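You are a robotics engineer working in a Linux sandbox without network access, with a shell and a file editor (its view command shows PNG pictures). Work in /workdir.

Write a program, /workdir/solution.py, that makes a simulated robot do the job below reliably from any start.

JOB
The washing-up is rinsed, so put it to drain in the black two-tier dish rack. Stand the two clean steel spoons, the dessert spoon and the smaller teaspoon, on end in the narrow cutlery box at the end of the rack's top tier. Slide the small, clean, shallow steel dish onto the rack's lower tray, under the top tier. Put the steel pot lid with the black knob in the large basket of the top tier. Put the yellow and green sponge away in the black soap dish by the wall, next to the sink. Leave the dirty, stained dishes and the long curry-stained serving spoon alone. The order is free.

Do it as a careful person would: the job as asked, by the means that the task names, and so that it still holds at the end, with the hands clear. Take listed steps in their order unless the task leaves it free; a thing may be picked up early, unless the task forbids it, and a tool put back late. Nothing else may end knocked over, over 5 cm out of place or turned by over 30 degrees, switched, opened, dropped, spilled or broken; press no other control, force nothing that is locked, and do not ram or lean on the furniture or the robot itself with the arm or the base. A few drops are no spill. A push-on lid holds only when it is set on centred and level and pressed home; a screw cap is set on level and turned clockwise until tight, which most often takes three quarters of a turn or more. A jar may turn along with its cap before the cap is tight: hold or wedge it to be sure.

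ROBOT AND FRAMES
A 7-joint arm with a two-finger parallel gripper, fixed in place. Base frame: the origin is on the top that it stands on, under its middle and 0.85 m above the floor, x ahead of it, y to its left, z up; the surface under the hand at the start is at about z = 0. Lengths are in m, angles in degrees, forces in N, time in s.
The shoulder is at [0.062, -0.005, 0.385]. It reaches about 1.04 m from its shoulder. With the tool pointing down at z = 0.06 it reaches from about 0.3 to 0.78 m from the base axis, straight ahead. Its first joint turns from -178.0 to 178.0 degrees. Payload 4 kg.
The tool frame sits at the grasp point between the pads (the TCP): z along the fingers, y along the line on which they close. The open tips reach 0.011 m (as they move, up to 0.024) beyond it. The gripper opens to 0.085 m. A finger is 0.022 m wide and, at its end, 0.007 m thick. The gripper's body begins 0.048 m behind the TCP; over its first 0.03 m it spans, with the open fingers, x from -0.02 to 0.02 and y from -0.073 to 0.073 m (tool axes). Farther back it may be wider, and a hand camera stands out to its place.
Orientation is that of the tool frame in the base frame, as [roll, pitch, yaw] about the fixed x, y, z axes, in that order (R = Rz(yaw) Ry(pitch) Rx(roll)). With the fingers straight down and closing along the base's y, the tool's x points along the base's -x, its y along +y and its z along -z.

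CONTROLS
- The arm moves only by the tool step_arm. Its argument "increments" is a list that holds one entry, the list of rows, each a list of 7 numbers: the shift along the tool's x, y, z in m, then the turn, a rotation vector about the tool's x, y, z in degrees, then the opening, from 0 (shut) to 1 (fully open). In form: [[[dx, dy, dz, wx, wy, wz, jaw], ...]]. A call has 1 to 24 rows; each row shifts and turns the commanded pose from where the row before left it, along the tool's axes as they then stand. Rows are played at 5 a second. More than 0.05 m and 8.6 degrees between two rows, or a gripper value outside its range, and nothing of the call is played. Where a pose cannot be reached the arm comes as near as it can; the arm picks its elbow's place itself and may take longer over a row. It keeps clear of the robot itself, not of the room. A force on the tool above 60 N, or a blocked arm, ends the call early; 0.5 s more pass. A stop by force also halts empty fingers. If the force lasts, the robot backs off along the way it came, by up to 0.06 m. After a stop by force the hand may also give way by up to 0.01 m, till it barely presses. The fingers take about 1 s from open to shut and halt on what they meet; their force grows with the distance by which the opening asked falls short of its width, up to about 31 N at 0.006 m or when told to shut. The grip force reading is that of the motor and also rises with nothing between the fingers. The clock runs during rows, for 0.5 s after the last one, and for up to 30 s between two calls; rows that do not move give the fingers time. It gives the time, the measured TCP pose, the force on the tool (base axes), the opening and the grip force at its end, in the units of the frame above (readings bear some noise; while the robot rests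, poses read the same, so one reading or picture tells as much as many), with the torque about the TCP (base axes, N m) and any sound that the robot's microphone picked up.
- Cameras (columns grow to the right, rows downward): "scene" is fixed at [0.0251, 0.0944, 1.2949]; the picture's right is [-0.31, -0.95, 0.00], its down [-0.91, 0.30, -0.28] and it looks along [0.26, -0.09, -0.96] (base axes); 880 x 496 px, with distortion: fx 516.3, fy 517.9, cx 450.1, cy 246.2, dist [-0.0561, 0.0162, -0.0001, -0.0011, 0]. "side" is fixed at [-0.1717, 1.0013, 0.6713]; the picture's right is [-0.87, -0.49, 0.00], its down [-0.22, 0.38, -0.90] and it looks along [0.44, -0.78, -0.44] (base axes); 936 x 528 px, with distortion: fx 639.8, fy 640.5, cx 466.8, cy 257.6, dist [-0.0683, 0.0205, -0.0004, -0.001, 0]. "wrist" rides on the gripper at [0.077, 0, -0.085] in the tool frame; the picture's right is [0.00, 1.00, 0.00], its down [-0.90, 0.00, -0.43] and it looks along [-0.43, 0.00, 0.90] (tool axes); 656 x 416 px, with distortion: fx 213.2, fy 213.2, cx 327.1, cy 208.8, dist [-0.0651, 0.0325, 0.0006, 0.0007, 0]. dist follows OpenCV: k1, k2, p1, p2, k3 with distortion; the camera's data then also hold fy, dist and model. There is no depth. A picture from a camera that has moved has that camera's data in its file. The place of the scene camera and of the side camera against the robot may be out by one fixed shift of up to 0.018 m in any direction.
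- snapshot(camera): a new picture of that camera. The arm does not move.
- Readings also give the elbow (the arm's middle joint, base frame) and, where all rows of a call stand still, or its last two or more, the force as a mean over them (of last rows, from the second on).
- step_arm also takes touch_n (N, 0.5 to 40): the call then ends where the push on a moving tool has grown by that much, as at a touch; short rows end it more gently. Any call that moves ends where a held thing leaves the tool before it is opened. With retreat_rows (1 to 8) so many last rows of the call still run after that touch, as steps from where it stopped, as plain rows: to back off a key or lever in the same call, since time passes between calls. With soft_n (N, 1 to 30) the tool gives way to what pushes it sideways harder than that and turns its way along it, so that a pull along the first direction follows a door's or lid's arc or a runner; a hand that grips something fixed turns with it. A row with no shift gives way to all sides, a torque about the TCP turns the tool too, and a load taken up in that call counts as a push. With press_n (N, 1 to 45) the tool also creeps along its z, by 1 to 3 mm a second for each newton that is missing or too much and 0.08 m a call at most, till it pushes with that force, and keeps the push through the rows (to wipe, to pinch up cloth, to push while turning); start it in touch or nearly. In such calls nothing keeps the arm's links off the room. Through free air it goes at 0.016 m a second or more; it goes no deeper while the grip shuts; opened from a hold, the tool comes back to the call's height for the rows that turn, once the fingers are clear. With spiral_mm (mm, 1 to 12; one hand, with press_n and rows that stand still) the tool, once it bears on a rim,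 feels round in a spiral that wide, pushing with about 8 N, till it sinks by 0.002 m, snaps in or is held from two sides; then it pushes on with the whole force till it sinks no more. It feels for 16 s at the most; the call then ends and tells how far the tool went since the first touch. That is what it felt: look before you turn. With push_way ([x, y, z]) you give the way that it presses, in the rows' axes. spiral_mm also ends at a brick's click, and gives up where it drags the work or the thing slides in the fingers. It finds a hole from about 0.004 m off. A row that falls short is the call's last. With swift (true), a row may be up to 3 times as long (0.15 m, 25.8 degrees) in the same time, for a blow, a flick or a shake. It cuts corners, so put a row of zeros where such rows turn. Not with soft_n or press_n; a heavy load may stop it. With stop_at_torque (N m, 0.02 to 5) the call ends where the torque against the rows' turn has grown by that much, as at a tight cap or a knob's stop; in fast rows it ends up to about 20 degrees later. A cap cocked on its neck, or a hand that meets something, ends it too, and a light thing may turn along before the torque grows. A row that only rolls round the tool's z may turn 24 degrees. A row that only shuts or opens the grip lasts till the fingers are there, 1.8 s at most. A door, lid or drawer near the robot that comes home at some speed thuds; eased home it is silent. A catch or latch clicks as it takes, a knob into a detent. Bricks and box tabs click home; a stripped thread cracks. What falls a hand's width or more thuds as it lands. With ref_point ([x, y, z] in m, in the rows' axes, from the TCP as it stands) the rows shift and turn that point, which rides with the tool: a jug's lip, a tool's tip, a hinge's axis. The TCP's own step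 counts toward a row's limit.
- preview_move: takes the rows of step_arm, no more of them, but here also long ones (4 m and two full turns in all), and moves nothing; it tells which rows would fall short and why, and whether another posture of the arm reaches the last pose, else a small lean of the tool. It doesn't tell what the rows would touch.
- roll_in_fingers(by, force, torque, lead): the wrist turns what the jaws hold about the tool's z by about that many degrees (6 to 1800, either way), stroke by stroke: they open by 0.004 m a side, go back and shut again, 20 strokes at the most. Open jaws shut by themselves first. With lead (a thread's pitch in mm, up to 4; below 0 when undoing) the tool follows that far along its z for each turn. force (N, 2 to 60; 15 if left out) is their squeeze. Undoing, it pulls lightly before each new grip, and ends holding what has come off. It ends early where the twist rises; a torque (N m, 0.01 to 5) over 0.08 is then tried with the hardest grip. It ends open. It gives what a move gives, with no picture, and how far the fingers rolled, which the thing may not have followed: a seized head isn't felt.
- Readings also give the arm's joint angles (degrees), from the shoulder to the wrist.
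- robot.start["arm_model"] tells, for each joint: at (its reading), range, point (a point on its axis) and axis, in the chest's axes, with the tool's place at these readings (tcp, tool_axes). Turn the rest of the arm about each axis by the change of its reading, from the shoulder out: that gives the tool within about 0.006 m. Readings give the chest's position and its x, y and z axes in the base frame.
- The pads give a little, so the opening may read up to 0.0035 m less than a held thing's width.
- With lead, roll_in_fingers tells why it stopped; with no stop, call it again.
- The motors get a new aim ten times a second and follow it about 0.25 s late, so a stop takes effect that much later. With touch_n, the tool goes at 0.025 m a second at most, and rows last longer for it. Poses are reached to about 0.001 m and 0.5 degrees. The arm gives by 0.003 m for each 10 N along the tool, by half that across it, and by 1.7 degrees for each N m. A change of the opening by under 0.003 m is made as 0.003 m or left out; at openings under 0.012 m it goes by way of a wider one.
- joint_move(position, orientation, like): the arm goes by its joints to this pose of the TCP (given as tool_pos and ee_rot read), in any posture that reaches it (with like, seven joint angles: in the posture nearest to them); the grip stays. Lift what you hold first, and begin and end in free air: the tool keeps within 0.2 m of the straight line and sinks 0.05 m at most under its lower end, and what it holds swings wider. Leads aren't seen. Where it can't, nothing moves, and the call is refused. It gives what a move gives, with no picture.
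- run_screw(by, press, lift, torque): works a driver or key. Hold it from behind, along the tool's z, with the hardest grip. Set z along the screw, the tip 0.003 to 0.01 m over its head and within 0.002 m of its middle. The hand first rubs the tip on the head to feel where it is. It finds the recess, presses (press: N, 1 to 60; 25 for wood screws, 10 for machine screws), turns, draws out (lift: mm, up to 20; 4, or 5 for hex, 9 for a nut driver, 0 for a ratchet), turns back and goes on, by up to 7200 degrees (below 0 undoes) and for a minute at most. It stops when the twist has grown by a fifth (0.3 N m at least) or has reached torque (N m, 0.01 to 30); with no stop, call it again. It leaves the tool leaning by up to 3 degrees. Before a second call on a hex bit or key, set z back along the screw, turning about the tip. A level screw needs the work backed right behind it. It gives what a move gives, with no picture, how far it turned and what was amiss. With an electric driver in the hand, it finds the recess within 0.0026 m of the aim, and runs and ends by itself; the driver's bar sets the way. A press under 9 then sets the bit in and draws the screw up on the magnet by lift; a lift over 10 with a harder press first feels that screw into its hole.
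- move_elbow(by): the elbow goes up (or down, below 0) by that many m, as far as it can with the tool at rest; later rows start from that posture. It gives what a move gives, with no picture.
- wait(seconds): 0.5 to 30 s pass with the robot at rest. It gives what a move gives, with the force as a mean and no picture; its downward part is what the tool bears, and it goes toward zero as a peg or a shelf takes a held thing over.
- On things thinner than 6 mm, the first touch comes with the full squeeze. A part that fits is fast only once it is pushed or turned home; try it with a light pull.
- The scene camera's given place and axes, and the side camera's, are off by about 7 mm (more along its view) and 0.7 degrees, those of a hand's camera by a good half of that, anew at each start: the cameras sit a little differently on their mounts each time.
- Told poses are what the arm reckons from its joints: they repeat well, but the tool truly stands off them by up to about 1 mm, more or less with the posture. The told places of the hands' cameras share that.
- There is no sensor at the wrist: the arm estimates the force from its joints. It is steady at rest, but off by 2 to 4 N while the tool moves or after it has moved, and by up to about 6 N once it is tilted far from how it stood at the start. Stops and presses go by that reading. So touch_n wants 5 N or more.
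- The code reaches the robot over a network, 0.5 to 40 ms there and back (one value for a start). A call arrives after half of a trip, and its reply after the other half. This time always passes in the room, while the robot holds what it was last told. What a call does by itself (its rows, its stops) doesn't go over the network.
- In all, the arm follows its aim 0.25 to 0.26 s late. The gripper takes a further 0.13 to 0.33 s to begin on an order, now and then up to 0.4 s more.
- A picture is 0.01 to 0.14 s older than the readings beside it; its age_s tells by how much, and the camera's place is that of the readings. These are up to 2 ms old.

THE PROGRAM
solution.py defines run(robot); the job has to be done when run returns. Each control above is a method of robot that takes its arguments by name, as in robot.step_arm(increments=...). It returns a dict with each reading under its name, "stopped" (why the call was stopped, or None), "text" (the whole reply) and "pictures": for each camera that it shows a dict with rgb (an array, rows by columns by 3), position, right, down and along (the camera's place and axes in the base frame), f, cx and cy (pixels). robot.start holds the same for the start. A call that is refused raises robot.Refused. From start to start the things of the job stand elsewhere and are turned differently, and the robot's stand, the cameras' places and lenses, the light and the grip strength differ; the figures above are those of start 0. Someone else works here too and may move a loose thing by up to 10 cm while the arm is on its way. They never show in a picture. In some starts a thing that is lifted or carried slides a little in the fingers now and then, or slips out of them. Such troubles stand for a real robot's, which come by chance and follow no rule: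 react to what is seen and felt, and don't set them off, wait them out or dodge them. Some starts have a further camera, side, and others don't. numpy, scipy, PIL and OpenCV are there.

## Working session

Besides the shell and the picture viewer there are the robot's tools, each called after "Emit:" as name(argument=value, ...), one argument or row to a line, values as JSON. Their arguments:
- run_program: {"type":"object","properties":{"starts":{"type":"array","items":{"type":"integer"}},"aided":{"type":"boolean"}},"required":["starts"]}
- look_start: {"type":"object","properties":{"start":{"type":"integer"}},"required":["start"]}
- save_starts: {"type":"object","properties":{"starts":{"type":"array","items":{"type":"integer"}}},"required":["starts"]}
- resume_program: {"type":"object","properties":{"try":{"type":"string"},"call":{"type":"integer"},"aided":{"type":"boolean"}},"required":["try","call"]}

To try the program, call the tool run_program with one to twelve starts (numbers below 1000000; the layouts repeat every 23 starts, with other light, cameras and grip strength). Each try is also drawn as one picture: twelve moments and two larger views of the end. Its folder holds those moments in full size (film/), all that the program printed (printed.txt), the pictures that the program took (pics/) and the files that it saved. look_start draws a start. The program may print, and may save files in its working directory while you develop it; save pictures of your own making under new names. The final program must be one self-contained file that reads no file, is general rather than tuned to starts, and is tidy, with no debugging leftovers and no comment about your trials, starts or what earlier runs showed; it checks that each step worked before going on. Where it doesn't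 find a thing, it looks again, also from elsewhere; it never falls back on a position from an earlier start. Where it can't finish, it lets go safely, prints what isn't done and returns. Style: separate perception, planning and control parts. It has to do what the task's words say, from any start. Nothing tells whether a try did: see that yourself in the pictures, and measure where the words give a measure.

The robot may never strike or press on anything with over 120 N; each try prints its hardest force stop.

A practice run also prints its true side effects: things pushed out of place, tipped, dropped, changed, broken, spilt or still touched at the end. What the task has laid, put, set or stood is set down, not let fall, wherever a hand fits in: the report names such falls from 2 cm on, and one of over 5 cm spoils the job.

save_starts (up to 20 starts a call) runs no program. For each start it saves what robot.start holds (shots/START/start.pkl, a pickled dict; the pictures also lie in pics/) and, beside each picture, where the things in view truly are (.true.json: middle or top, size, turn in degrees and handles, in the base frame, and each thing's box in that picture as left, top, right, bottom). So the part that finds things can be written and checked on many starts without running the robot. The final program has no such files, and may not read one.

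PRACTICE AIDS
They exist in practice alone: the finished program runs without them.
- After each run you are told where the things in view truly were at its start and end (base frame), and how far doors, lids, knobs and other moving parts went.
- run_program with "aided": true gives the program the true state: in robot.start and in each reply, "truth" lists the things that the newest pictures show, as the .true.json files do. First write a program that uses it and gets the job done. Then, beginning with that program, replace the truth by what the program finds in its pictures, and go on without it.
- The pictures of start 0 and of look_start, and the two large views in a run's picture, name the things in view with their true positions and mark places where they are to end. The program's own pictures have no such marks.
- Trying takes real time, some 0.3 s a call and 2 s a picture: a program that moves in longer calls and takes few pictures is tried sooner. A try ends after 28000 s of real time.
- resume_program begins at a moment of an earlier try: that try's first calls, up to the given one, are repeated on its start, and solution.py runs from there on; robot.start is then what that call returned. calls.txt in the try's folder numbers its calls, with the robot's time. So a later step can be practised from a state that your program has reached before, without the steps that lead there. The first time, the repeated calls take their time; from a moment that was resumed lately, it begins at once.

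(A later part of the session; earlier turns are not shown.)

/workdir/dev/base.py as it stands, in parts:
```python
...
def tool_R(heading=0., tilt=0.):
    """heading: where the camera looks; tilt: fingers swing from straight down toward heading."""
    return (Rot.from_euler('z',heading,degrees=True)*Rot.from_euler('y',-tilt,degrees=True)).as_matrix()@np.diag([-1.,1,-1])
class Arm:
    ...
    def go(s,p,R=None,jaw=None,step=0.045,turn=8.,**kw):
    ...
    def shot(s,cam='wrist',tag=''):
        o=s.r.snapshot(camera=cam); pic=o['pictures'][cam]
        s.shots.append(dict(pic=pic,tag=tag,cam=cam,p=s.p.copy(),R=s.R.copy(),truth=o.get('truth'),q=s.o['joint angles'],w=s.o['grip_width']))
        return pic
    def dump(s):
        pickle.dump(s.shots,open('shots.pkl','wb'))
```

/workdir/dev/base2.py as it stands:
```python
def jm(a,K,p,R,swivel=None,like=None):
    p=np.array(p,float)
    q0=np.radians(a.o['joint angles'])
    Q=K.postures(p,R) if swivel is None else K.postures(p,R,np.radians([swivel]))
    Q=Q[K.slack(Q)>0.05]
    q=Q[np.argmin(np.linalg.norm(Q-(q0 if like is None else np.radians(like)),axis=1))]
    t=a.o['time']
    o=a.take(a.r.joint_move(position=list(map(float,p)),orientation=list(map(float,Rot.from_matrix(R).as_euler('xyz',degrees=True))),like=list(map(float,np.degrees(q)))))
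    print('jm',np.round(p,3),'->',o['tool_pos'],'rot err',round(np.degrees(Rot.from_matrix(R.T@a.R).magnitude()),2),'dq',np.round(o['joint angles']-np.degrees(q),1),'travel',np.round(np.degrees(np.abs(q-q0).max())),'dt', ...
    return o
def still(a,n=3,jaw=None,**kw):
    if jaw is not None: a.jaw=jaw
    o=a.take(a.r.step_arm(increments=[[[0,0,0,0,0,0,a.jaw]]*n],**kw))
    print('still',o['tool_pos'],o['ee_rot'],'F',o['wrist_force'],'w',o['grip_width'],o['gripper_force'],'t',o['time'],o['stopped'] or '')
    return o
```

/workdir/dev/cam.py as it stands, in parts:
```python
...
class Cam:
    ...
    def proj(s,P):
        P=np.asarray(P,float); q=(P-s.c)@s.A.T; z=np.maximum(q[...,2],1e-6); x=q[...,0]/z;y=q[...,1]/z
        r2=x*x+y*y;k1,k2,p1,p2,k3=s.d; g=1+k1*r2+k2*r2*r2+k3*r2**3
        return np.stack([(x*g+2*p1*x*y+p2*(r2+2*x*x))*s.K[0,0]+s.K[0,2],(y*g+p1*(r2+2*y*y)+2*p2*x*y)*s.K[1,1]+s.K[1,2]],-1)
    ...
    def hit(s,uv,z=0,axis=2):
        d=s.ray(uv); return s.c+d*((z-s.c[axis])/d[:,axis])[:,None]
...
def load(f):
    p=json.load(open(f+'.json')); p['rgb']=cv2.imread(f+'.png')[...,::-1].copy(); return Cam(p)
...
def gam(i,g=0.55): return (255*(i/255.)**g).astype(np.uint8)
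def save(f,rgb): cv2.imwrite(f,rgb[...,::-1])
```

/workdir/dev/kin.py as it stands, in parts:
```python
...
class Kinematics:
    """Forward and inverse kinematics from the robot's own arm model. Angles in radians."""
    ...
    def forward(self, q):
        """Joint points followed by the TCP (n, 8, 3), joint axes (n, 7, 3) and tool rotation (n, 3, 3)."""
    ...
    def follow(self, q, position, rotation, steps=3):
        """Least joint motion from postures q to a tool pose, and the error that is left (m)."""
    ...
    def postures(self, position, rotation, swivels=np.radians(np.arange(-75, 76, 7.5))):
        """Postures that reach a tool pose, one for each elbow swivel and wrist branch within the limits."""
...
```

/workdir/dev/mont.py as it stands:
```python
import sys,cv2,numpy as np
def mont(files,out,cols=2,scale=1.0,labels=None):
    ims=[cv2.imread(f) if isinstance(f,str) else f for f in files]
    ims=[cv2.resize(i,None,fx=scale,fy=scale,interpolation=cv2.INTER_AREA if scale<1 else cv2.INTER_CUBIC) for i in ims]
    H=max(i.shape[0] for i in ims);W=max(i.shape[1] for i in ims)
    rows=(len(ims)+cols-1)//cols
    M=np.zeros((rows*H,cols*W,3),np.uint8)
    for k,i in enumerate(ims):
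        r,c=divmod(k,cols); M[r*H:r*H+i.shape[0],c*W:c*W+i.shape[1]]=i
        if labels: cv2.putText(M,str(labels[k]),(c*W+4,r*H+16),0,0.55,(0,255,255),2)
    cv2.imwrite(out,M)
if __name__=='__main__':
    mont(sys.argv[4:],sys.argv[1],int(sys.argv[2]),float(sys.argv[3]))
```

Emit:
run_program(
  starts=[0],
)

```text
start 0: the program ran to its end; ended at 80 s after 54 calls; force stops 0; side effects: none; picture: runs/004_start0/film.png
truly, at the start (base frame, m): spoon middle [0.293, 0.274, 0.009], turned 179.0 degrees; dish rack cutlery box top [0.581, 0.039, 0.179], turned 180.0 degrees; teaspoon middle [0.446, 0.535, 0.007], turned -144.0 degrees; steel chutney dish middle [0.241, 0.405, 0.015], turned 68.0 degrees; dish rack lower tray top [0.581, -0.138, 0.033], turned 180.0 degrees; pot lid middle [0.624, 0.311, 0.028], turned 101.0 degrees; dish rack top basket top [0.581, -0.186, 0.179], turned 180.0 degrees; sponge middle [0.7, 0.509, 0.016]; black soap dish top [0.055, -0.284, 0.004], turned 180.0 degrees; canister middle [0.65, 0.43, 0.773], turned -97.0 degrees
truly, at the end (base frame, m): spoon middle [0.293, 0.274, 0.009], turned 179.0 degrees; dish rack cutlery box top [0.581, 0.039, 0.179], turned 180.0 degrees; teaspoon middle [0.446, 0.535, 0.007], turned -144.0 degrees; steel chutney dish middle [0.241, 0.405, 0.015], turned 68.0 degrees; dish rack lower tray top [0.581, -0.138, 0.033], turned 180.0 degrees; pot lid middle [0.624, 0.311, 0.028], turned 101.0 degrees; dish rack top basket top [0.581, -0.186, 0.179], turned 180.0 degrees; sponge middle [0.7, 0.509, 0.016]; black soap dish top [0.055, -0.284, 0.004], turned 180.0 degrees; dal bowl middle [0.418, 0.735, 0.022], turned 180.0 degrees
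0.1 t 59.9 
go [0.42 0.4  0.08] -> [0.4209, 0.3997, 0.0793] [-179.8, 19.7, 160.0] q [68.8, 54.2, 16.4, 94.0, 12.4, 30.0, 89.9] F [0.9, -2.7, -1.0] w 0.0259 0.1 t 61.0  []
go [0.42 0.4  0.  ] -> [0.4203, 0.4005, 0.0262] [-179.8, 19.7, 160.1] q [68.8, 60.6, 16.2, 92.9, 12.9, 25.1, 87.4] F [-1.2, -0.8, 1.1] w 0.0259 0.0 t 64.1 stopped in row 13: the force on the tool changed by as much as was asked; the commanded pose now lies on the row's line, as far along as the tool got []
go [0.42 0.4  0.08] -> [0.4195, 0.3997, 0.0796] [-179.8, 19.7, 160.1] q [68.4, 54.1, 15.4, 94.1, 14.0, 30.1, 88.6] F [0.6, -2.0, -2.0] w 0.0259 0.0 t 65.0  []
go [0.42 0.4  0.08] -> [0.4203, 0.3999, 0.0799] [-180.0, 35.1, 159.9] q [85.8, 60.8, 30.5, 95.8, 18.6, 28.4, 73.6] F [1.0, 0.2, -0.7] w 0.0259 0.1 t 66.0  []
go [0.42 0.4  0.  ] -> [0.4195, 0.4006, 0.0258] [-179.9, 35.1, 159.9] q [86.2, 67.9, 30.8, 93.9, 16.4, 24.4, 71.8] F [0.9, -1.1, 1.0] w 0.0259 0.0 t 69.0 stopped in row 13: the force on the tool changed by as much as was asked; the commanded pose now lies on the row's line, as far along as the tool got []
go [0.42 0.4  0.08] -> [0.4202, 0.3992, 0.0799] [-179.9, 35.1, 159.9] q [86.0, 60.9, 30.8, 96.0, 18.2, 28.2, 73.9] F [0.9, 0.4, -0.1] w 0.0259 0.1 t 70.1  []
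go [0.42 0.4  0.08] -> [0.4207, 0.4, 0.0808] [179.6, 45.0, 159.4] q [95.0, 67.7, 38.4, 95.1, 19.5, 29.9, 65.6] F [2.5, -0.5, 0.3] w 0.0259 0.1 t 71.0  []
go [0.42 0.4  0.  ] -> [0.419, 0.4016, 0.0248] [179.7, 45.2, 159.6] q [95.1, 75.1, 37.9, 92.1, 17.2, 27.4, 63.2] F [0.7, -2.5, 1.6] w 0.0259 0.6 t 74.3 stopped in row 14: the force on the tool changed by as much as was asked; the commanded pose now lies on the row's line, as far along as the tool got []
go [0.42 0.4  0.08] -> [0.4204, 0.3988, 0.0797] [179.6, 45.1, 159.5] q [95.2, 67.8, 38.5, 95.4, 19.5, 29.6, 65.6] F [2.3, -0.4, 0.4] w 0.0259 0.1 t 75.2  []
go [0.42 0.4  0.08] -> [0.4204, 0.4006, 0.0808] [-180.0, 51.8, 160.2] q [100.0, 72.9, 42.3, 93.8, 20.2, 32.2, 61.2] F [3.2, 0.3, 0.5] w 0.0259 0.1 t 76.0  []
go [0.42 0.4  0.  ] -> [0.4198, 0.401, 0.0233] [-179.9, 51.9, 160.3] q [99.6, 80.3, 41.4, 90.2, 17.8, 30.4, 58.7] F [1.7, -0.4, 2.4] w 0.0259 0.2 t 79.3 stopped in row 14: the force on the tool changed by as much as was asked; the commanded pose now lies on the row's line, as far along as the tool got []
go [0.42 0.4  0.08] -> [0.4204, 0.3982, 0.0806] [-179.9, 51.7, 160.4] q [100.0, 72.8, 42.4, 94.3, 20.3, 31.7, 61.3] F [1.5, 0.9, -0.1] w 0.0259 0.1 t 80.2  []
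```

```bash
cd /workdir; head -48 runs/004_start0/printed.txt | cut -c1-220; python3 - <<'E'
import sys; sys.path.insert(0,'dev')
from cam import *
from mont import mont
S=pickle.load(open('runs/004_start0/shots.pkl','rb'))
ims=[]
for s in S:
    if s['cam']!='side' or s['tag']=='tilt': continue
    c=Cam(s['pic'])
    # rectify on the tool plane that faces the camera
    R,p=s['R'],s['p']; d=R.T@(c.c-p); ax=0 if abs(d[1])>abs(d[0]) else 1
    res=0.0007
    Z,U=np.meshgrid(np.arange(-0.24,0.04,res),np.arange(-0.10,0.13,res) if ax==0 else np.arange(-0.1,0.1,res),indexing='ij')
    P=p+Z[...,None]*R[:,2]+U[...,None]*R[:,ax]
    uv=c.proj(P).astype(np.float32); o=gam(cv2.remap(c.rgb,uv[...,0],uv[...,1],cv2.INTER_CUBIC),0.6)
    for z in np.arange(-0.24,0.04,0.02):
        for u in np.arange(-0.1,0.13,0.02): cv2.circle(o,(int((u+.1)/res),int((z+.24)/res)),2 if abs(u)<1e-6 or abs(z)<1e-6 else 1,(255,0,0),-1)
    ims.append(o[...,::-1]); print(s['tag'],ax,np.round(d,2))
mont(ims,'dev/m1.png',3,1.2)
E
```

```text
jm [0.15 0.52 0.36] -> [0.1496, 0.5201, 0.3598] rot err 0.24 dq [-1.8  0.4 -3.4 -0.4  1.9  0.4 -1.7] travel 62.0 dt 3.4 F [-0.5, -1.2, 0.3] 
time: 3.4
tool_pos: [0.1496, 0.5201, 0.3598]
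ee_rot: [-179.8, -0.1, -150.1]
wrist_force: [-0.5, -1.2, 0.3]
torque: [0.19, -0.08, -0.08]
grip_width: 0.0851
gripper_force: 0.1
joint angles: [78.2, 32.2, -3.4, 71.2, 1.9, 77.0, 128.3]
elbow: [0.1109, 0.218, 0.741]
chest position: [0.0, 0.0002, 0.3847]
chest axes: [[1.0, 0.0, 0.0], [0.0, 1.0, 0.0], [0.0, 0.0, 1.0]]
still [0.15, 0.5199, 0.3601] [-179.8, -0.1, -150.2] F [-0.4, -1.2, 0.1] w 0.0851 0.0 t 4.5 
still [0.15, 0.5199, 0.36] [-179.8, -0.1, -150.2] F [-0.4, -1.2, 0.2] w 0.0851 0.1 t 5.6 
still [0.15, 0.5199, 0.3598] [-179.8, -0.1, -150.2] F [-0.4, -1.3, 0.3] w 0.0 25.6 t 8.2 
jm [0.15 0.52 0.36] -> [0.1501, 0.5197, 0.3599] rot err 0.33 dq [-0.2  0.1 -0.3 -0.2  0.1  0.2  0.2] travel 88.0 dt 5.2 F [-0.6, -1.5, 0.0] 
still [0.1501, 0.5197, 0.3599] [-179.9, 0.1, 119.8] F [-0.6, -1.3, -0.2] w 0.0259 0.1 t 14.6 
still [0.1501, 0.5197, 0.3598] [-179.9, 0.1, 119.8] F [-0.4, -1.2, -0.1] w 0.0851 0.1 t 16.2 
jm [0.12 0.6  0.46] -> [0.12, 0.6001, 0.4596] rot err 0.22 dq [ 0.6  0.   1.1 -0.3 -0.6  0.   0.4] travel 116.0 dt 6.6 F [3.8, -2.8, -1.9] 
jm [0.15 0.52 0.36] -> [0.15, 0.5198, 0.3605] rot err 0.24 dq [-1.1 -0.  -1.9  0.   0.9 -0.1 -0.9] travel 75.0 dt 4.5 F [0.7, -1.6, -1.6] 
jm [0.4 0.4 0.2] -> [0.4004, 0.3997, 0.1999] rot err 0.3 dq [-0.6  0.  -0.8 -0.   0.4 -0.  -0.4] travel 31.0 dt 2.4 F [-1.0, -1.0, -0.1] 
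jm [0.4 0.4 0.2] -> [0.4001, 0.4002, 0.1999] rot err 0.3 dq [ 0.2 -0.   0.6  0.1 -0.8 -0.1  0.8] travel 70.0 dt 4.3 F [-0.4, -1.4, -2.0] 
jm [0.45 0.42 0.15] -> [0.4504, 0.4201, 0.1493] rot err 0.14 dq [-1.3  0.3 -2.3 -0.3  2.2  0.2 -1.6] travel 32.0 dt 2.3 F [-0.7, -1.5, -1.9] 
jm [0.4  0.42 0.12] -> [0.3998, 0.42, 0.1202] rot err 0.14 dq [-2.   0.1 -3.4  0.   3.9 -1.3 -3.1] travel 35.0 dt 2.3 F [-0.3, -0.1, -1.1] 
jm [0.42 0.4  0.06] -> [0.4204, 0.3998, 0.0597] rot err 0.28 dq [-0.7  0.1 -1.4 -0.   2.2 -0.1 -1.6] travel 29.0 dt 2.4 F [-1.0, -1.8, -0.7] 
still [0.4203, 0.3999, 0.0598] [180.0, 0.2, 160.2] F [-1.0, -1.5, -0.8] w 0.0 24.5 t 43.4 
go [0.42 0.4  0.  ] -> [0.4201, 0.3999, 0.024] [180.0, 0.2, 160.2] q [47.0, 60.0, -1.6, 86.5, 2.8, 33.5, 110.0] F [-0.7, -0.8, 1.1] w 0.0 24.5 t 45.7 stopped in row 9: the force on the tool changed by as much as was aske
time: 45.7
tool_pos: [0.4201, 0.3999, 0.024]
ee_rot: [180.0, 0.2, 160.2]
wrist_force: [-0.7, -0.8, 1.1]
torque: [0.01, -0.07, 0.04]
grip_width: 0.0
gripper_force: 24.5
joint angles: [47.0, 60.0, -1.6, 86.5, 2.8, 33.5, 110.0]
elbow: [0.312, 0.2629, 0.5949]
joints allow a turn about the tool's z of: [
still [0.4201, 0.4, 0.024] [180.0, 0.2, 160.2] F [-0.6, -0.6, 0.5] w 0.0 24.7 t 46.8 
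go [0.42 0.4  0.04] -> [0.4198, 0.3995, 0.0398] [180.0, 0.2, 160.1] q [46.9, 58.2, -1.8, 86.9, 3.0, 34.9, 109.8] F [-1.2, 0.0, -0.1] w 0.0 25.1 t 47.5  []
still [0.4199, 0.3997, 0.0399] [180.0, 0.2, 160.1] F [-1.1, 0.5, 0.1] w 0.0259 0.1 t 48.9 
go [0.42 0.4  0.  ] -> [0.4203, 0.4002, 0.0238] [180.0, 0.1, 160.1] q [46.8, 60.1, -2.0, 86.4, 3.4, 33.6, 109.5] F [-0.7, -0.9, 0.9] w 0.0259 0.3 t 50.5 stopped in row 5: the force on the tool changed by as much as was a
time: 50.5
tool_pos: [0.4203, 0.4002, 0.0238]
ee_rot: [180.0, 0.1, 160.1]
wrist_force: [-0.7, -0.9, 0.9]
torque: [0.11, -0.08, 0.04]
grip_width: 0.0259
gripper_force: 0.3
open 0 [ 0.04  0.58 -0.31]
closed 0 [ 0.04  0.58 -0.31]
closed 1 [ 0.58 -0.04 -0.31]
0.3 1 [ 0.58 -0.04 -0.31]
open 1 [ 0.58 -0.04 -0.31]
open 0 [ 0.05 -0.49 -0.21]
```

View /workdir/dev/m1.png

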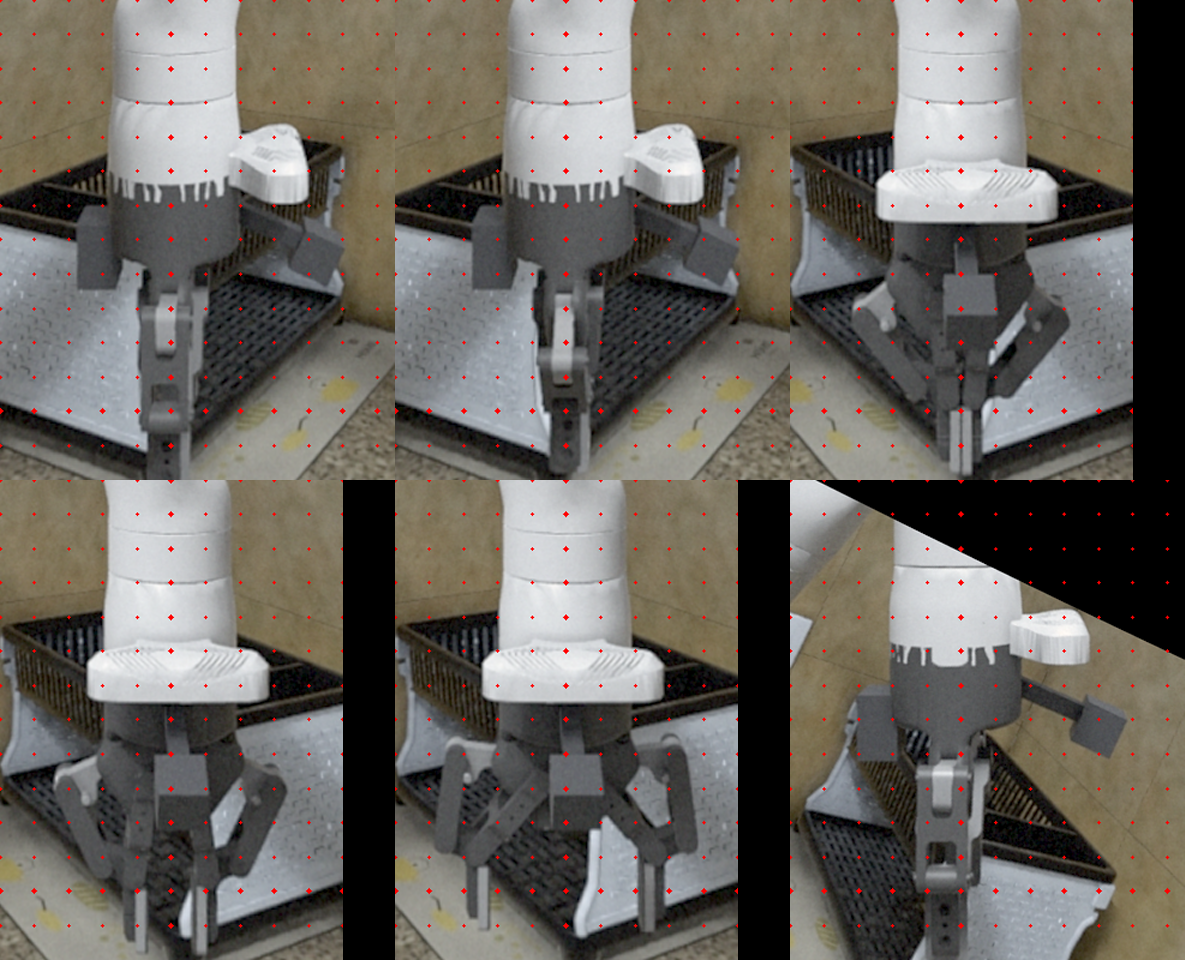

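```bash
cd /workdir
cat > dev/cal.py <<'E'
import sys; sys.path.insert(0,'dev')
from cam import *
from scipy.optimize import least_squares
from scipy.spatial.transform import Rotation as Rot
import time
def matches(cams,res=0.001,box=(0.2,0.78,0.15,0.7)):
    x0,x1,y0,y1=box
    X,Y=np.meshgrid(np.arange(x1,x0,-res),np.arange(y1,y0,-res),indexing='ij'); P=np.stack([X,Y,0*X],-1)
    O=[];M=[]
    for c in cams:
        uv=c.proj(P).astype(np.float32); g=np.log(cv2.cvtColor(c.rgb,cv2.COLOR_RGB2GRAY).astype(np.float32)+8)
        o=cv2.remap(g,uv[...,0],uv[...,1],cv2.INTER_LINEAR); o=cv2.GaussianBlur(o,(0,0),1)-cv2.GaussianBlur(o,(0,0),5)
        O.append(o); M.append((uv[...,0]>2)&(uv[...,0]<653)&(uv[...,1]>2)&(uv[...,1]<240+np.clip(70-abs(uv[...,0]-327),0,1)*100)&((P-c.c)@c.A[2]>0.05))
    out=[];h=16;s=16
    for a in range(len(cams)):
      for b in range(a+1,len(cams)):
        m=cv2.erode((M[a]&M[b]).astype(np.uint8),np.ones((2*h+1,2*h+1)))
        for i in range(h+s,X.shape[0]-h-s-1,24):
          for j in range(h+s,X.shape[1]-h-s-1,24):
            if not m[i,j]: continue
            r=cv2.matchTemplate(O[b][i-h-s:i+h+s+1,j-h-s:j+h+s+1],O[a][i-h:i+h+1,j-h:j+h+1],cv2.TM_CCOEFF_NORMED)
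            u,v=np.unravel_index(r.argmax(),r.shape)
            if r[u,v]<0.7 or min(u,v)==0 or max(u,v)==2*s: continue
            du=0.5*(r[u-1,v]-r[u+1,v])/(r[u-1,v]-2*r[u,v]+r[u+1,v]); dv=0.5*(r[u,v-1]-r[u,v+1])/(r[u,v-1]-2*r[u,v]+r[u,v+1])
            out.append((a,b,cams[a].proj(P[i,j]),cams[b].proj(P[i,j]-res*np.array([u+du-s,v+dv-s,0]))))
    return out
def fit(cams,m,intr=False,z=False):
    a=np.array([k[0] for k in m]);b=np.array([k[1] for k in m]);ua=np.array([k[2] for k in m]);ub=np.array([k[3] for k in m])
    C=np.array([c.c for c in cams]);A=np.array([c.A for c in cams])
    def pts(x,i,uv):
        K=cams[0].K.copy();d=cams[0].d.copy()
        if intr: K[0,0]+=x[7];K[1,1]+=x[7];K[0,2]+=x[8];K[1,2]+=x[9];d[0]+=x[10]
        n=cv2.undistortPointsIter(uv.reshape(-1,1,2),K,d,None,None,(3,50,1e-9)).reshape(-1,2)
        r=np.einsum('ni,nij->nj',Rot.from_rotvec(x[3:6]).apply(np.c_[n,np.ones(len(n))]),A[i]); c=C[i]+np.einsum('i,nij->nj',x[:3],A[i])
        return (c+r*(((x[6] if z else 0)-c[:,2])/r[:,2])[:,None])[:,:2]
    f=lambda x: np.r_[(pts(x,a,ua)-pts(x,b,ub)).ravel(),1e-6*x]
    r=least_squares(f,np.zeros(11),loss='cauchy',f_scale=0.0007,x_scale=[1e-3]*7+[1,1,1,.01])
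    print(len(m),'before',np.median(abs(f(np.zeros(11))))*1000,'after',np.median(abs(r.fun))*1000,'t',np.round(r.x[:3]*1000,2),'r',np.round(np.degrees(r.x[3:6]),2),'z',round(r.x[6]*1000,2),np.round(r.x[7:],3))
    return r.x
def fixed(c,x):
    c=Cam(dict(position=c.c+x[:3]@c.A,right=[0]*3,down=[0]*3,along=[0]*3,f=c.K[0,0],cx=c.K[0,2],cy=c.K[1,2],dist=c.d,rgb=c.rgb)) if 0 else __import__('copy').copy(c)
    c.c=c.c+x[:3]@c.A; c.A=Rot.from_rotvec(x[3:6]).as_matrix().T@c.A; return c
if __name__=='__main__':
    S=[s for s in pickle.load(open('runs/004_start0/shots.pkl','rb')) if s['tag']=='cal']
    cams=[Cam(s['pic']) for s in S]
    t=time.time(); m=matches(cams); print(time.time()-t)
    fit(cams,m); fit(cams,m,z=True); x=fit(cams,m,True,True)
    x=fit(cams,m); np.save('dev/he0.npy',x)
    S=pickle.load(open('runs/003_start0/shots.pkl','rb'))[:7]
    cams=[Cam(s['pic']) for s in S]; m=matches(cams); fit(cams,m)
E
python3 dev/cal.py
cat > dev/e3.py <<'E'
def probe(a,xy,z0,z1,R,name):
    a.go([*xy,z0],R)
    o=a.go([*xy,z1],R,step=0.005,touch_n=5)
    tips=np.array([[sx*0.011,0,0.024] for sx in (-1,1)])@a.R.T+a.p
    print('PROBE',name,xy,'tcp',o['tool_pos'],'lowest corner',np.round(tips[np.argmin(tips[:,2])],4),'touch' if o['stopped'] else 'free')
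    a.go([*xy,z0],R)
def run(robot):
    a=Arm(robot); K=Kinematics(robot.start)
    jm(a,K,[0.36,0.36,0.16],tool_R(-20),0); a.shot('wrist','dish')
    jm(a,K,[0.30,0.40,0.07],tool_R(180,40),0); a.shot('wrist','dish')
    jm(a,K,[0.30,0.35,0.05],tool_R(100,45),0); a.shot('wrist','dish')
    jm(a,K,[0.30,0.35,0.15],tool_R(100,0),0);
    jm(a,K,[0.52,0.31,0.08],tool_R(0,45),20); a.shot('wrist','lid')
    jm(a,K,[0.40,0.25,0.36],tool_R(-20),0)
    still(a,1,0.0)
    R=tool_R(-90)
    jm(a,K,[0.581,0.039,0.34],R,0)
    probe(a,(0.581,0.039),0.32,0.19,R,'box floor')
    probe(a,(0.581,-0.010),0.32,0.27,R,'divider')
    probe(a,(0.581,0.097),0.32,0.27,R,'rim')
    a.go([0.581,-0.16,0.32],R)
    for x in (0.55,0.565,0.581,0.61): probe(a,(x,-0.16),0.24,0.19,R,'basket')
    a.go([0.581,-0.16,0.34],R)
    jm(a,K,[0.36,-0.2,0.34],tool_R(-10,20),10)
    R=tool_R(0,50)
    jm(a,K,[0.38,-0.24,0.14],R,10); a.shot('wrist','front')
    jm(a,K,[0.40,-0.24,0.10],R,10); a.shot('wrist','front')
    for x in (0.415,0.425,0.435,0.445,0.455,0.465): probe(a,(x,-0.24),0.085,0.035,R,'tray')
    a.shot('side','front')
    for x in (0.485,0.50):
        a.go([x,-0.24,0.062],R,step=0.005,touch_n=5)
        o=a.go([x,-0.24,0.16],R,step=0.005,touch_n=5); print('PROBE up',o['tool_pos'],o['wrist_force'],o['torque'])
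        a.go([x,-0.24,0.062],R)
    a.go([0.47,-0.24,0.08],R)
    a.go([0.40,-0.24,0.09],R)
    a.dump()
E
cat dev/base.py dev/kin.py dev/base2.py dev/e3.py > solution.py
cat > dev/t.py <<'E'
exec(open('dev/base.py').read()); exec(open('dev/kin.py').read())
np.set_printoptions(precision=0,suppress=True,linewidth=150)
K=Kinematics(pickle.load(open('shots/0/start.pkl','rb')))
for p,R,s in [([0.36,0.36,0.16],tool_R(-20),0),([0.30,0.40,0.07],tool_R(180,40),0),([0.30,0.35,0.05],tool_R(100,45),0),([0.30,0.35,0.15],tool_R(100,0),0),([0.52,0.31,0.08],tool_R(0,45),20),([0.40,0.25,0.36],tool_R(-20),0),([0.581,0.039,0.34],tool_R(-90),0),([0.36,-0.2,0.34],tool_R(-10,20),10),([0.38,-0.24,0.14],tool_R(0,50),10),([0.40,-0.24,0.1],tool_R(0,50),10)]:
    Q=K.postures(np.array(p),R,np.radians([s])); print(p,np.degrees(Q),K.forward(Q)[0][:1,3]*1000 if len(Q) else '')
E
python3 dev/t.py
```

```text
0.6615908145904541
1137 before 1.3691760918058682 after 0.19338804226809447 t [-0.71  0.98  2.06] r [-0.22  0.46  0.13] z 0.0 [0. 0. 0. 0.]
1137 before 1.3691760918058682 after 0.15562865821983074 t [-0.66  1.27  1.53] r [-0.23  0.44  0.13] z 1.2 [0. 0. 0. 0.]
1137 before 1.3691760918058682 after 0.09634468585695277 t [-1.05  1.54  0.62] r [-0.19  0.28  0.09] z 1.69 [ 0.727 -0.99  -0.093  0.   ]
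1137 before 1.3691760918058682 after 0.19338804226809447 t [-0.71  0.98  2.06] r [-0.22  0.46  0.13] z 0.0 [0. 0. 0. 0.]
2551 before 1.1580899253902377 after 0.2369271863873479 t [ 17.08 -14.36  -4.64] r [-0.42  0.38  0.16] z 0.0 [0. 0. 0. 0.]
[0.36, 0.36, 0.16] [[ 50.  39.  -0. 101.   0.  40. 110.]] [[235. 201. 710.]]
[0.3, 0.4, 0.07] [[ 42.  68.   0.  72. -27.  74. -27.]
 [ 42.  68.   0.  72. 153. -74. 153.]] [[352. 258. 546.]]
[0.3, 0.35, 0.05] [[  26.   63.    0.  129. -116.   49.   15.]
 [  26.   63.    0.  129.   64.  -49. -165.]] [[400. 158. 576.]]
[0.3, 0.35, 0.15] [[  55.   37.   -0.  110.    0.   33. -135.]] [[207. 204. 722.]]
[0.52, 0.31, 0.08] [[  36.   61.  -22.  115.  120.   57.   21.]
 [  36.   61.  -22.  115.  -60.  -57. -159.]] [[360. 211. 591.]]
[0.4, 0.25, 0.36] [[ 36.  18.   0.  94.  -0.  68. 124.]] [[168.  72. 785.]]
[0.581, 0.039, 0.34] [[ 4. 32.  0. 75. -0. 73. 86.]] [[282.  11. 742.]]
[0.36, -0.2, 0.34] [[-114.    9.  -77.  121.   -1.   39. -151.]] [[ 27. -50. 801.]]
[0.38, -0.24, 0.14] [[ -80.   53.  -12.  142. -124.   47.   23.]
 [ -81.   53.  -12.  142.   57.  -47. -157.]] [[ 110. -332.  638.]]
[0.4, -0.24, 0.1] [[ -75.   61.  -11.  139. -129.   51.   28.]
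 [ -76.   61.  -11.  139.   51.  -51. -152.]] [[ 147. -357.  591.]]
```

```bash
cd /workdir; cat > dev/t.py <<'E'
exec(open('dev/base.py').read()); exec(open('dev/kin.py').read())
import re,sys; sys.path.insert(0,'dev')
from cam import *
np.set_printoptions(precision=0,suppress=True,linewidth=150)
K=Kinematics(pickle.load(open('shots/0/start.pkl','rb')))
for f in ('runs/003_start0','runs/004_start0'):
  prev=None
  for l in open(f+'/printed.txt'):
    m=re.match(r'go .* -> (\[.*?\]) (\[.*?\]) q (\[.*?\])',l)
    if not m: continue
    p,e,q=[np.array(eval(g)) for g in m.groups()]; R=Rot.from_euler('xyz',e,degrees=True).as_matrix()
    if prev is not None and abs(q-prev[2]).max()>8:
        qq=np.radians(prev[2]); rv=Rot.from_matrix(prev[1].T@R).as_rotvec()
        for t in np.linspace(0,1,15)[1:]: qq,_=K.follow(qq,prev[0]+t*(p-prev[0]),prev[1]@Rot.from_rotvec(t*rv).as_matrix())
        print(q,np.degrees(qq[0])-q)
    prev=(p,R,q)
np.set_printoptions(precision=3)
S=lambda i,c: load(f'shots/{i}/pics/000_{c}')
print('plate',S(0,'scene').hit([(394,378),(570,417)],0.1),S(3,'scene').hit([(395,841-496),(549,902-496),(404,921-496)],0.1),S(2,'scene').hit([(1294-880,376),(1460-880,383)],0.1))
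print('plate side',S(0,'side').hit([(553,360),(690,403)],0.1), 'pole',S(0,'side').hit([(680,378)],0.1), S(3,'scene').hit([(424,905-496)],0.1))
print('bracket',S(2,'side').hit([((972-842)/.9,53/.9)],0.805,0),S(1,'side').hit([(122/.9,43/.9)],0.755,0),S(2,'side').hit([((1010-842)/.9,25/.9)],0.68),S(1,'side').hit([(165/.9,14/.9)],0.68),S(6,'side').hit([(150/.9,(1015-950)/.9)],0.805,0),S(6,'side').hit([(196/.9,(980-950)/.9)],0.68))
print('right wall',S(0,'side').hit([(560,250),(730,305)],0.0))
print('counter edge',S(0,'side').hit([(480,525),(548,440)],0.0),S(0,'scene').hit([(100,487),(350,396)],0))
E
python3 dev/t.py
```

```text
[ 28.  25. -23.  98.  11.  59. 126.] [ 0. -0.  1.  0. -0. -0.  0.]
[ 31.  34. -19. 106.  15.  44. 122.] [-1.  0. -1.  0.  1.  0. -1.]
[ 34.  42. -15. 109.  20.  32. 118.] [ 1. -0.  1.  0. -1. -0.  1.]
[ 46.  65. -16.  36.  15.  80. 124.] [-0.  0. -0.  0.  0. -0. -0.]
[ 46.  71. -16.  41.  16.  69. 123.] [ 0. -0.  0. -0. -0.  0.  0.]
[ 21.  63. -19.  51.  18.  68. 144.] [ 0. -0.  1.  0. -1. -0.  0.]
[ 23.  38. -21.  68.  13.  76. 137.] [-1.  0. -1.  0.  1.  0. -0.]
[  4.  32. -22.  77.  12.  72. 154.] [ 1. -0.  1.  0. -1. -0.  1.]
[ -5.  39. -19.  65.  12.  78. 168.] [-1.  0. -2.  0.  1.  0. -1.]
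[ -8.  31. -21.  85.  12.  66. 166.] [ 0. -0.  1. -0. -0. -0.  0.]
[-4. 32.  0. 76. -0. 72. 95.] [ 1.  0.  2.  0. -1. -0.  1.]
[-40.  42. -53.  61.  32.  91. 175.] [ 14.  -7.  34.   1. -21.  -5.  14.]
[-78.  32. -92. 104.  33.  79. 159.] [  6. -17.  24.   0. -18.  -9.  22.]
[-45.  35. -46. 140.  83.  23. 107.] [-3.  2. -5. -0.  1.  4. -1.]
[-51.  48. -56. 145. 112.  38.  81.] [ 4. -4.  7.  0.  5. -6. -5.]
[-64.  38. -81. 124.  45.  59. 138.] [ 1. -3.  4.  0. -3. -3.  4.]
[-98.  28. -79. 117.  32.  61. 124.] [ 0. -0.  0. -0. -0.  0.  0.]
[-108.   27.  -67.  125.   33.   49.  110.] [-0.  0. -0. -0.  0.  0. -0.]
[-126.   30.  -64.  129.   40.   44.  124.] [-0.  0. -0.  0.  0.  0. -0.]
[69. 54. 16. 94. 12. 30. 90.] [ 0.  0.  0. -0. -1. -0.  1.]
[86. 61. 30. 96. 19. 28. 74.] [ 0.  0.  0.  0. -1. -0.  0.]
[95. 68. 38. 95. 20. 30. 66.] [ 0. -0.  0.  0. -0. -0.  0.]
plate [[ 0.097  0.204  0.1  ]
 [-0.106 -0.143  0.1  ]] [[ 0.125  0.194  0.1  ]
 [-0.084 -0.141  0.1  ]
 [-0.061  0.204  0.1  ]] [[ 0.124  0.214  0.1  ]
 [-0.076 -0.123  0.1  ]]
plate side [[ 0.113  0.231  0.1  ]
 [-0.096  0.234  0.1  ]] pole [[-0.07   0.182  0.1  ]] [[-0.034  0.151  0.1  ]]
bracket [[0.805 0.575 0.624]] [[0.755 0.485 0.616]] [[-3.247  3.007  0.68 ]] [[0.697 0.403 0.68 ]] [[0.805 0.502 0.608]] [[0.683 0.46  0.68 ]]
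right wall [[ 0.327 -0.342  0.   ]
 [-0.087 -0.268  0.   ]]
counter edge [[0.101 0.485 0.   ]
 [0.088 0.294 0.   ]] [[0.074 0.949 0.   ]
 [0.096 0.326 0.   ]]
```

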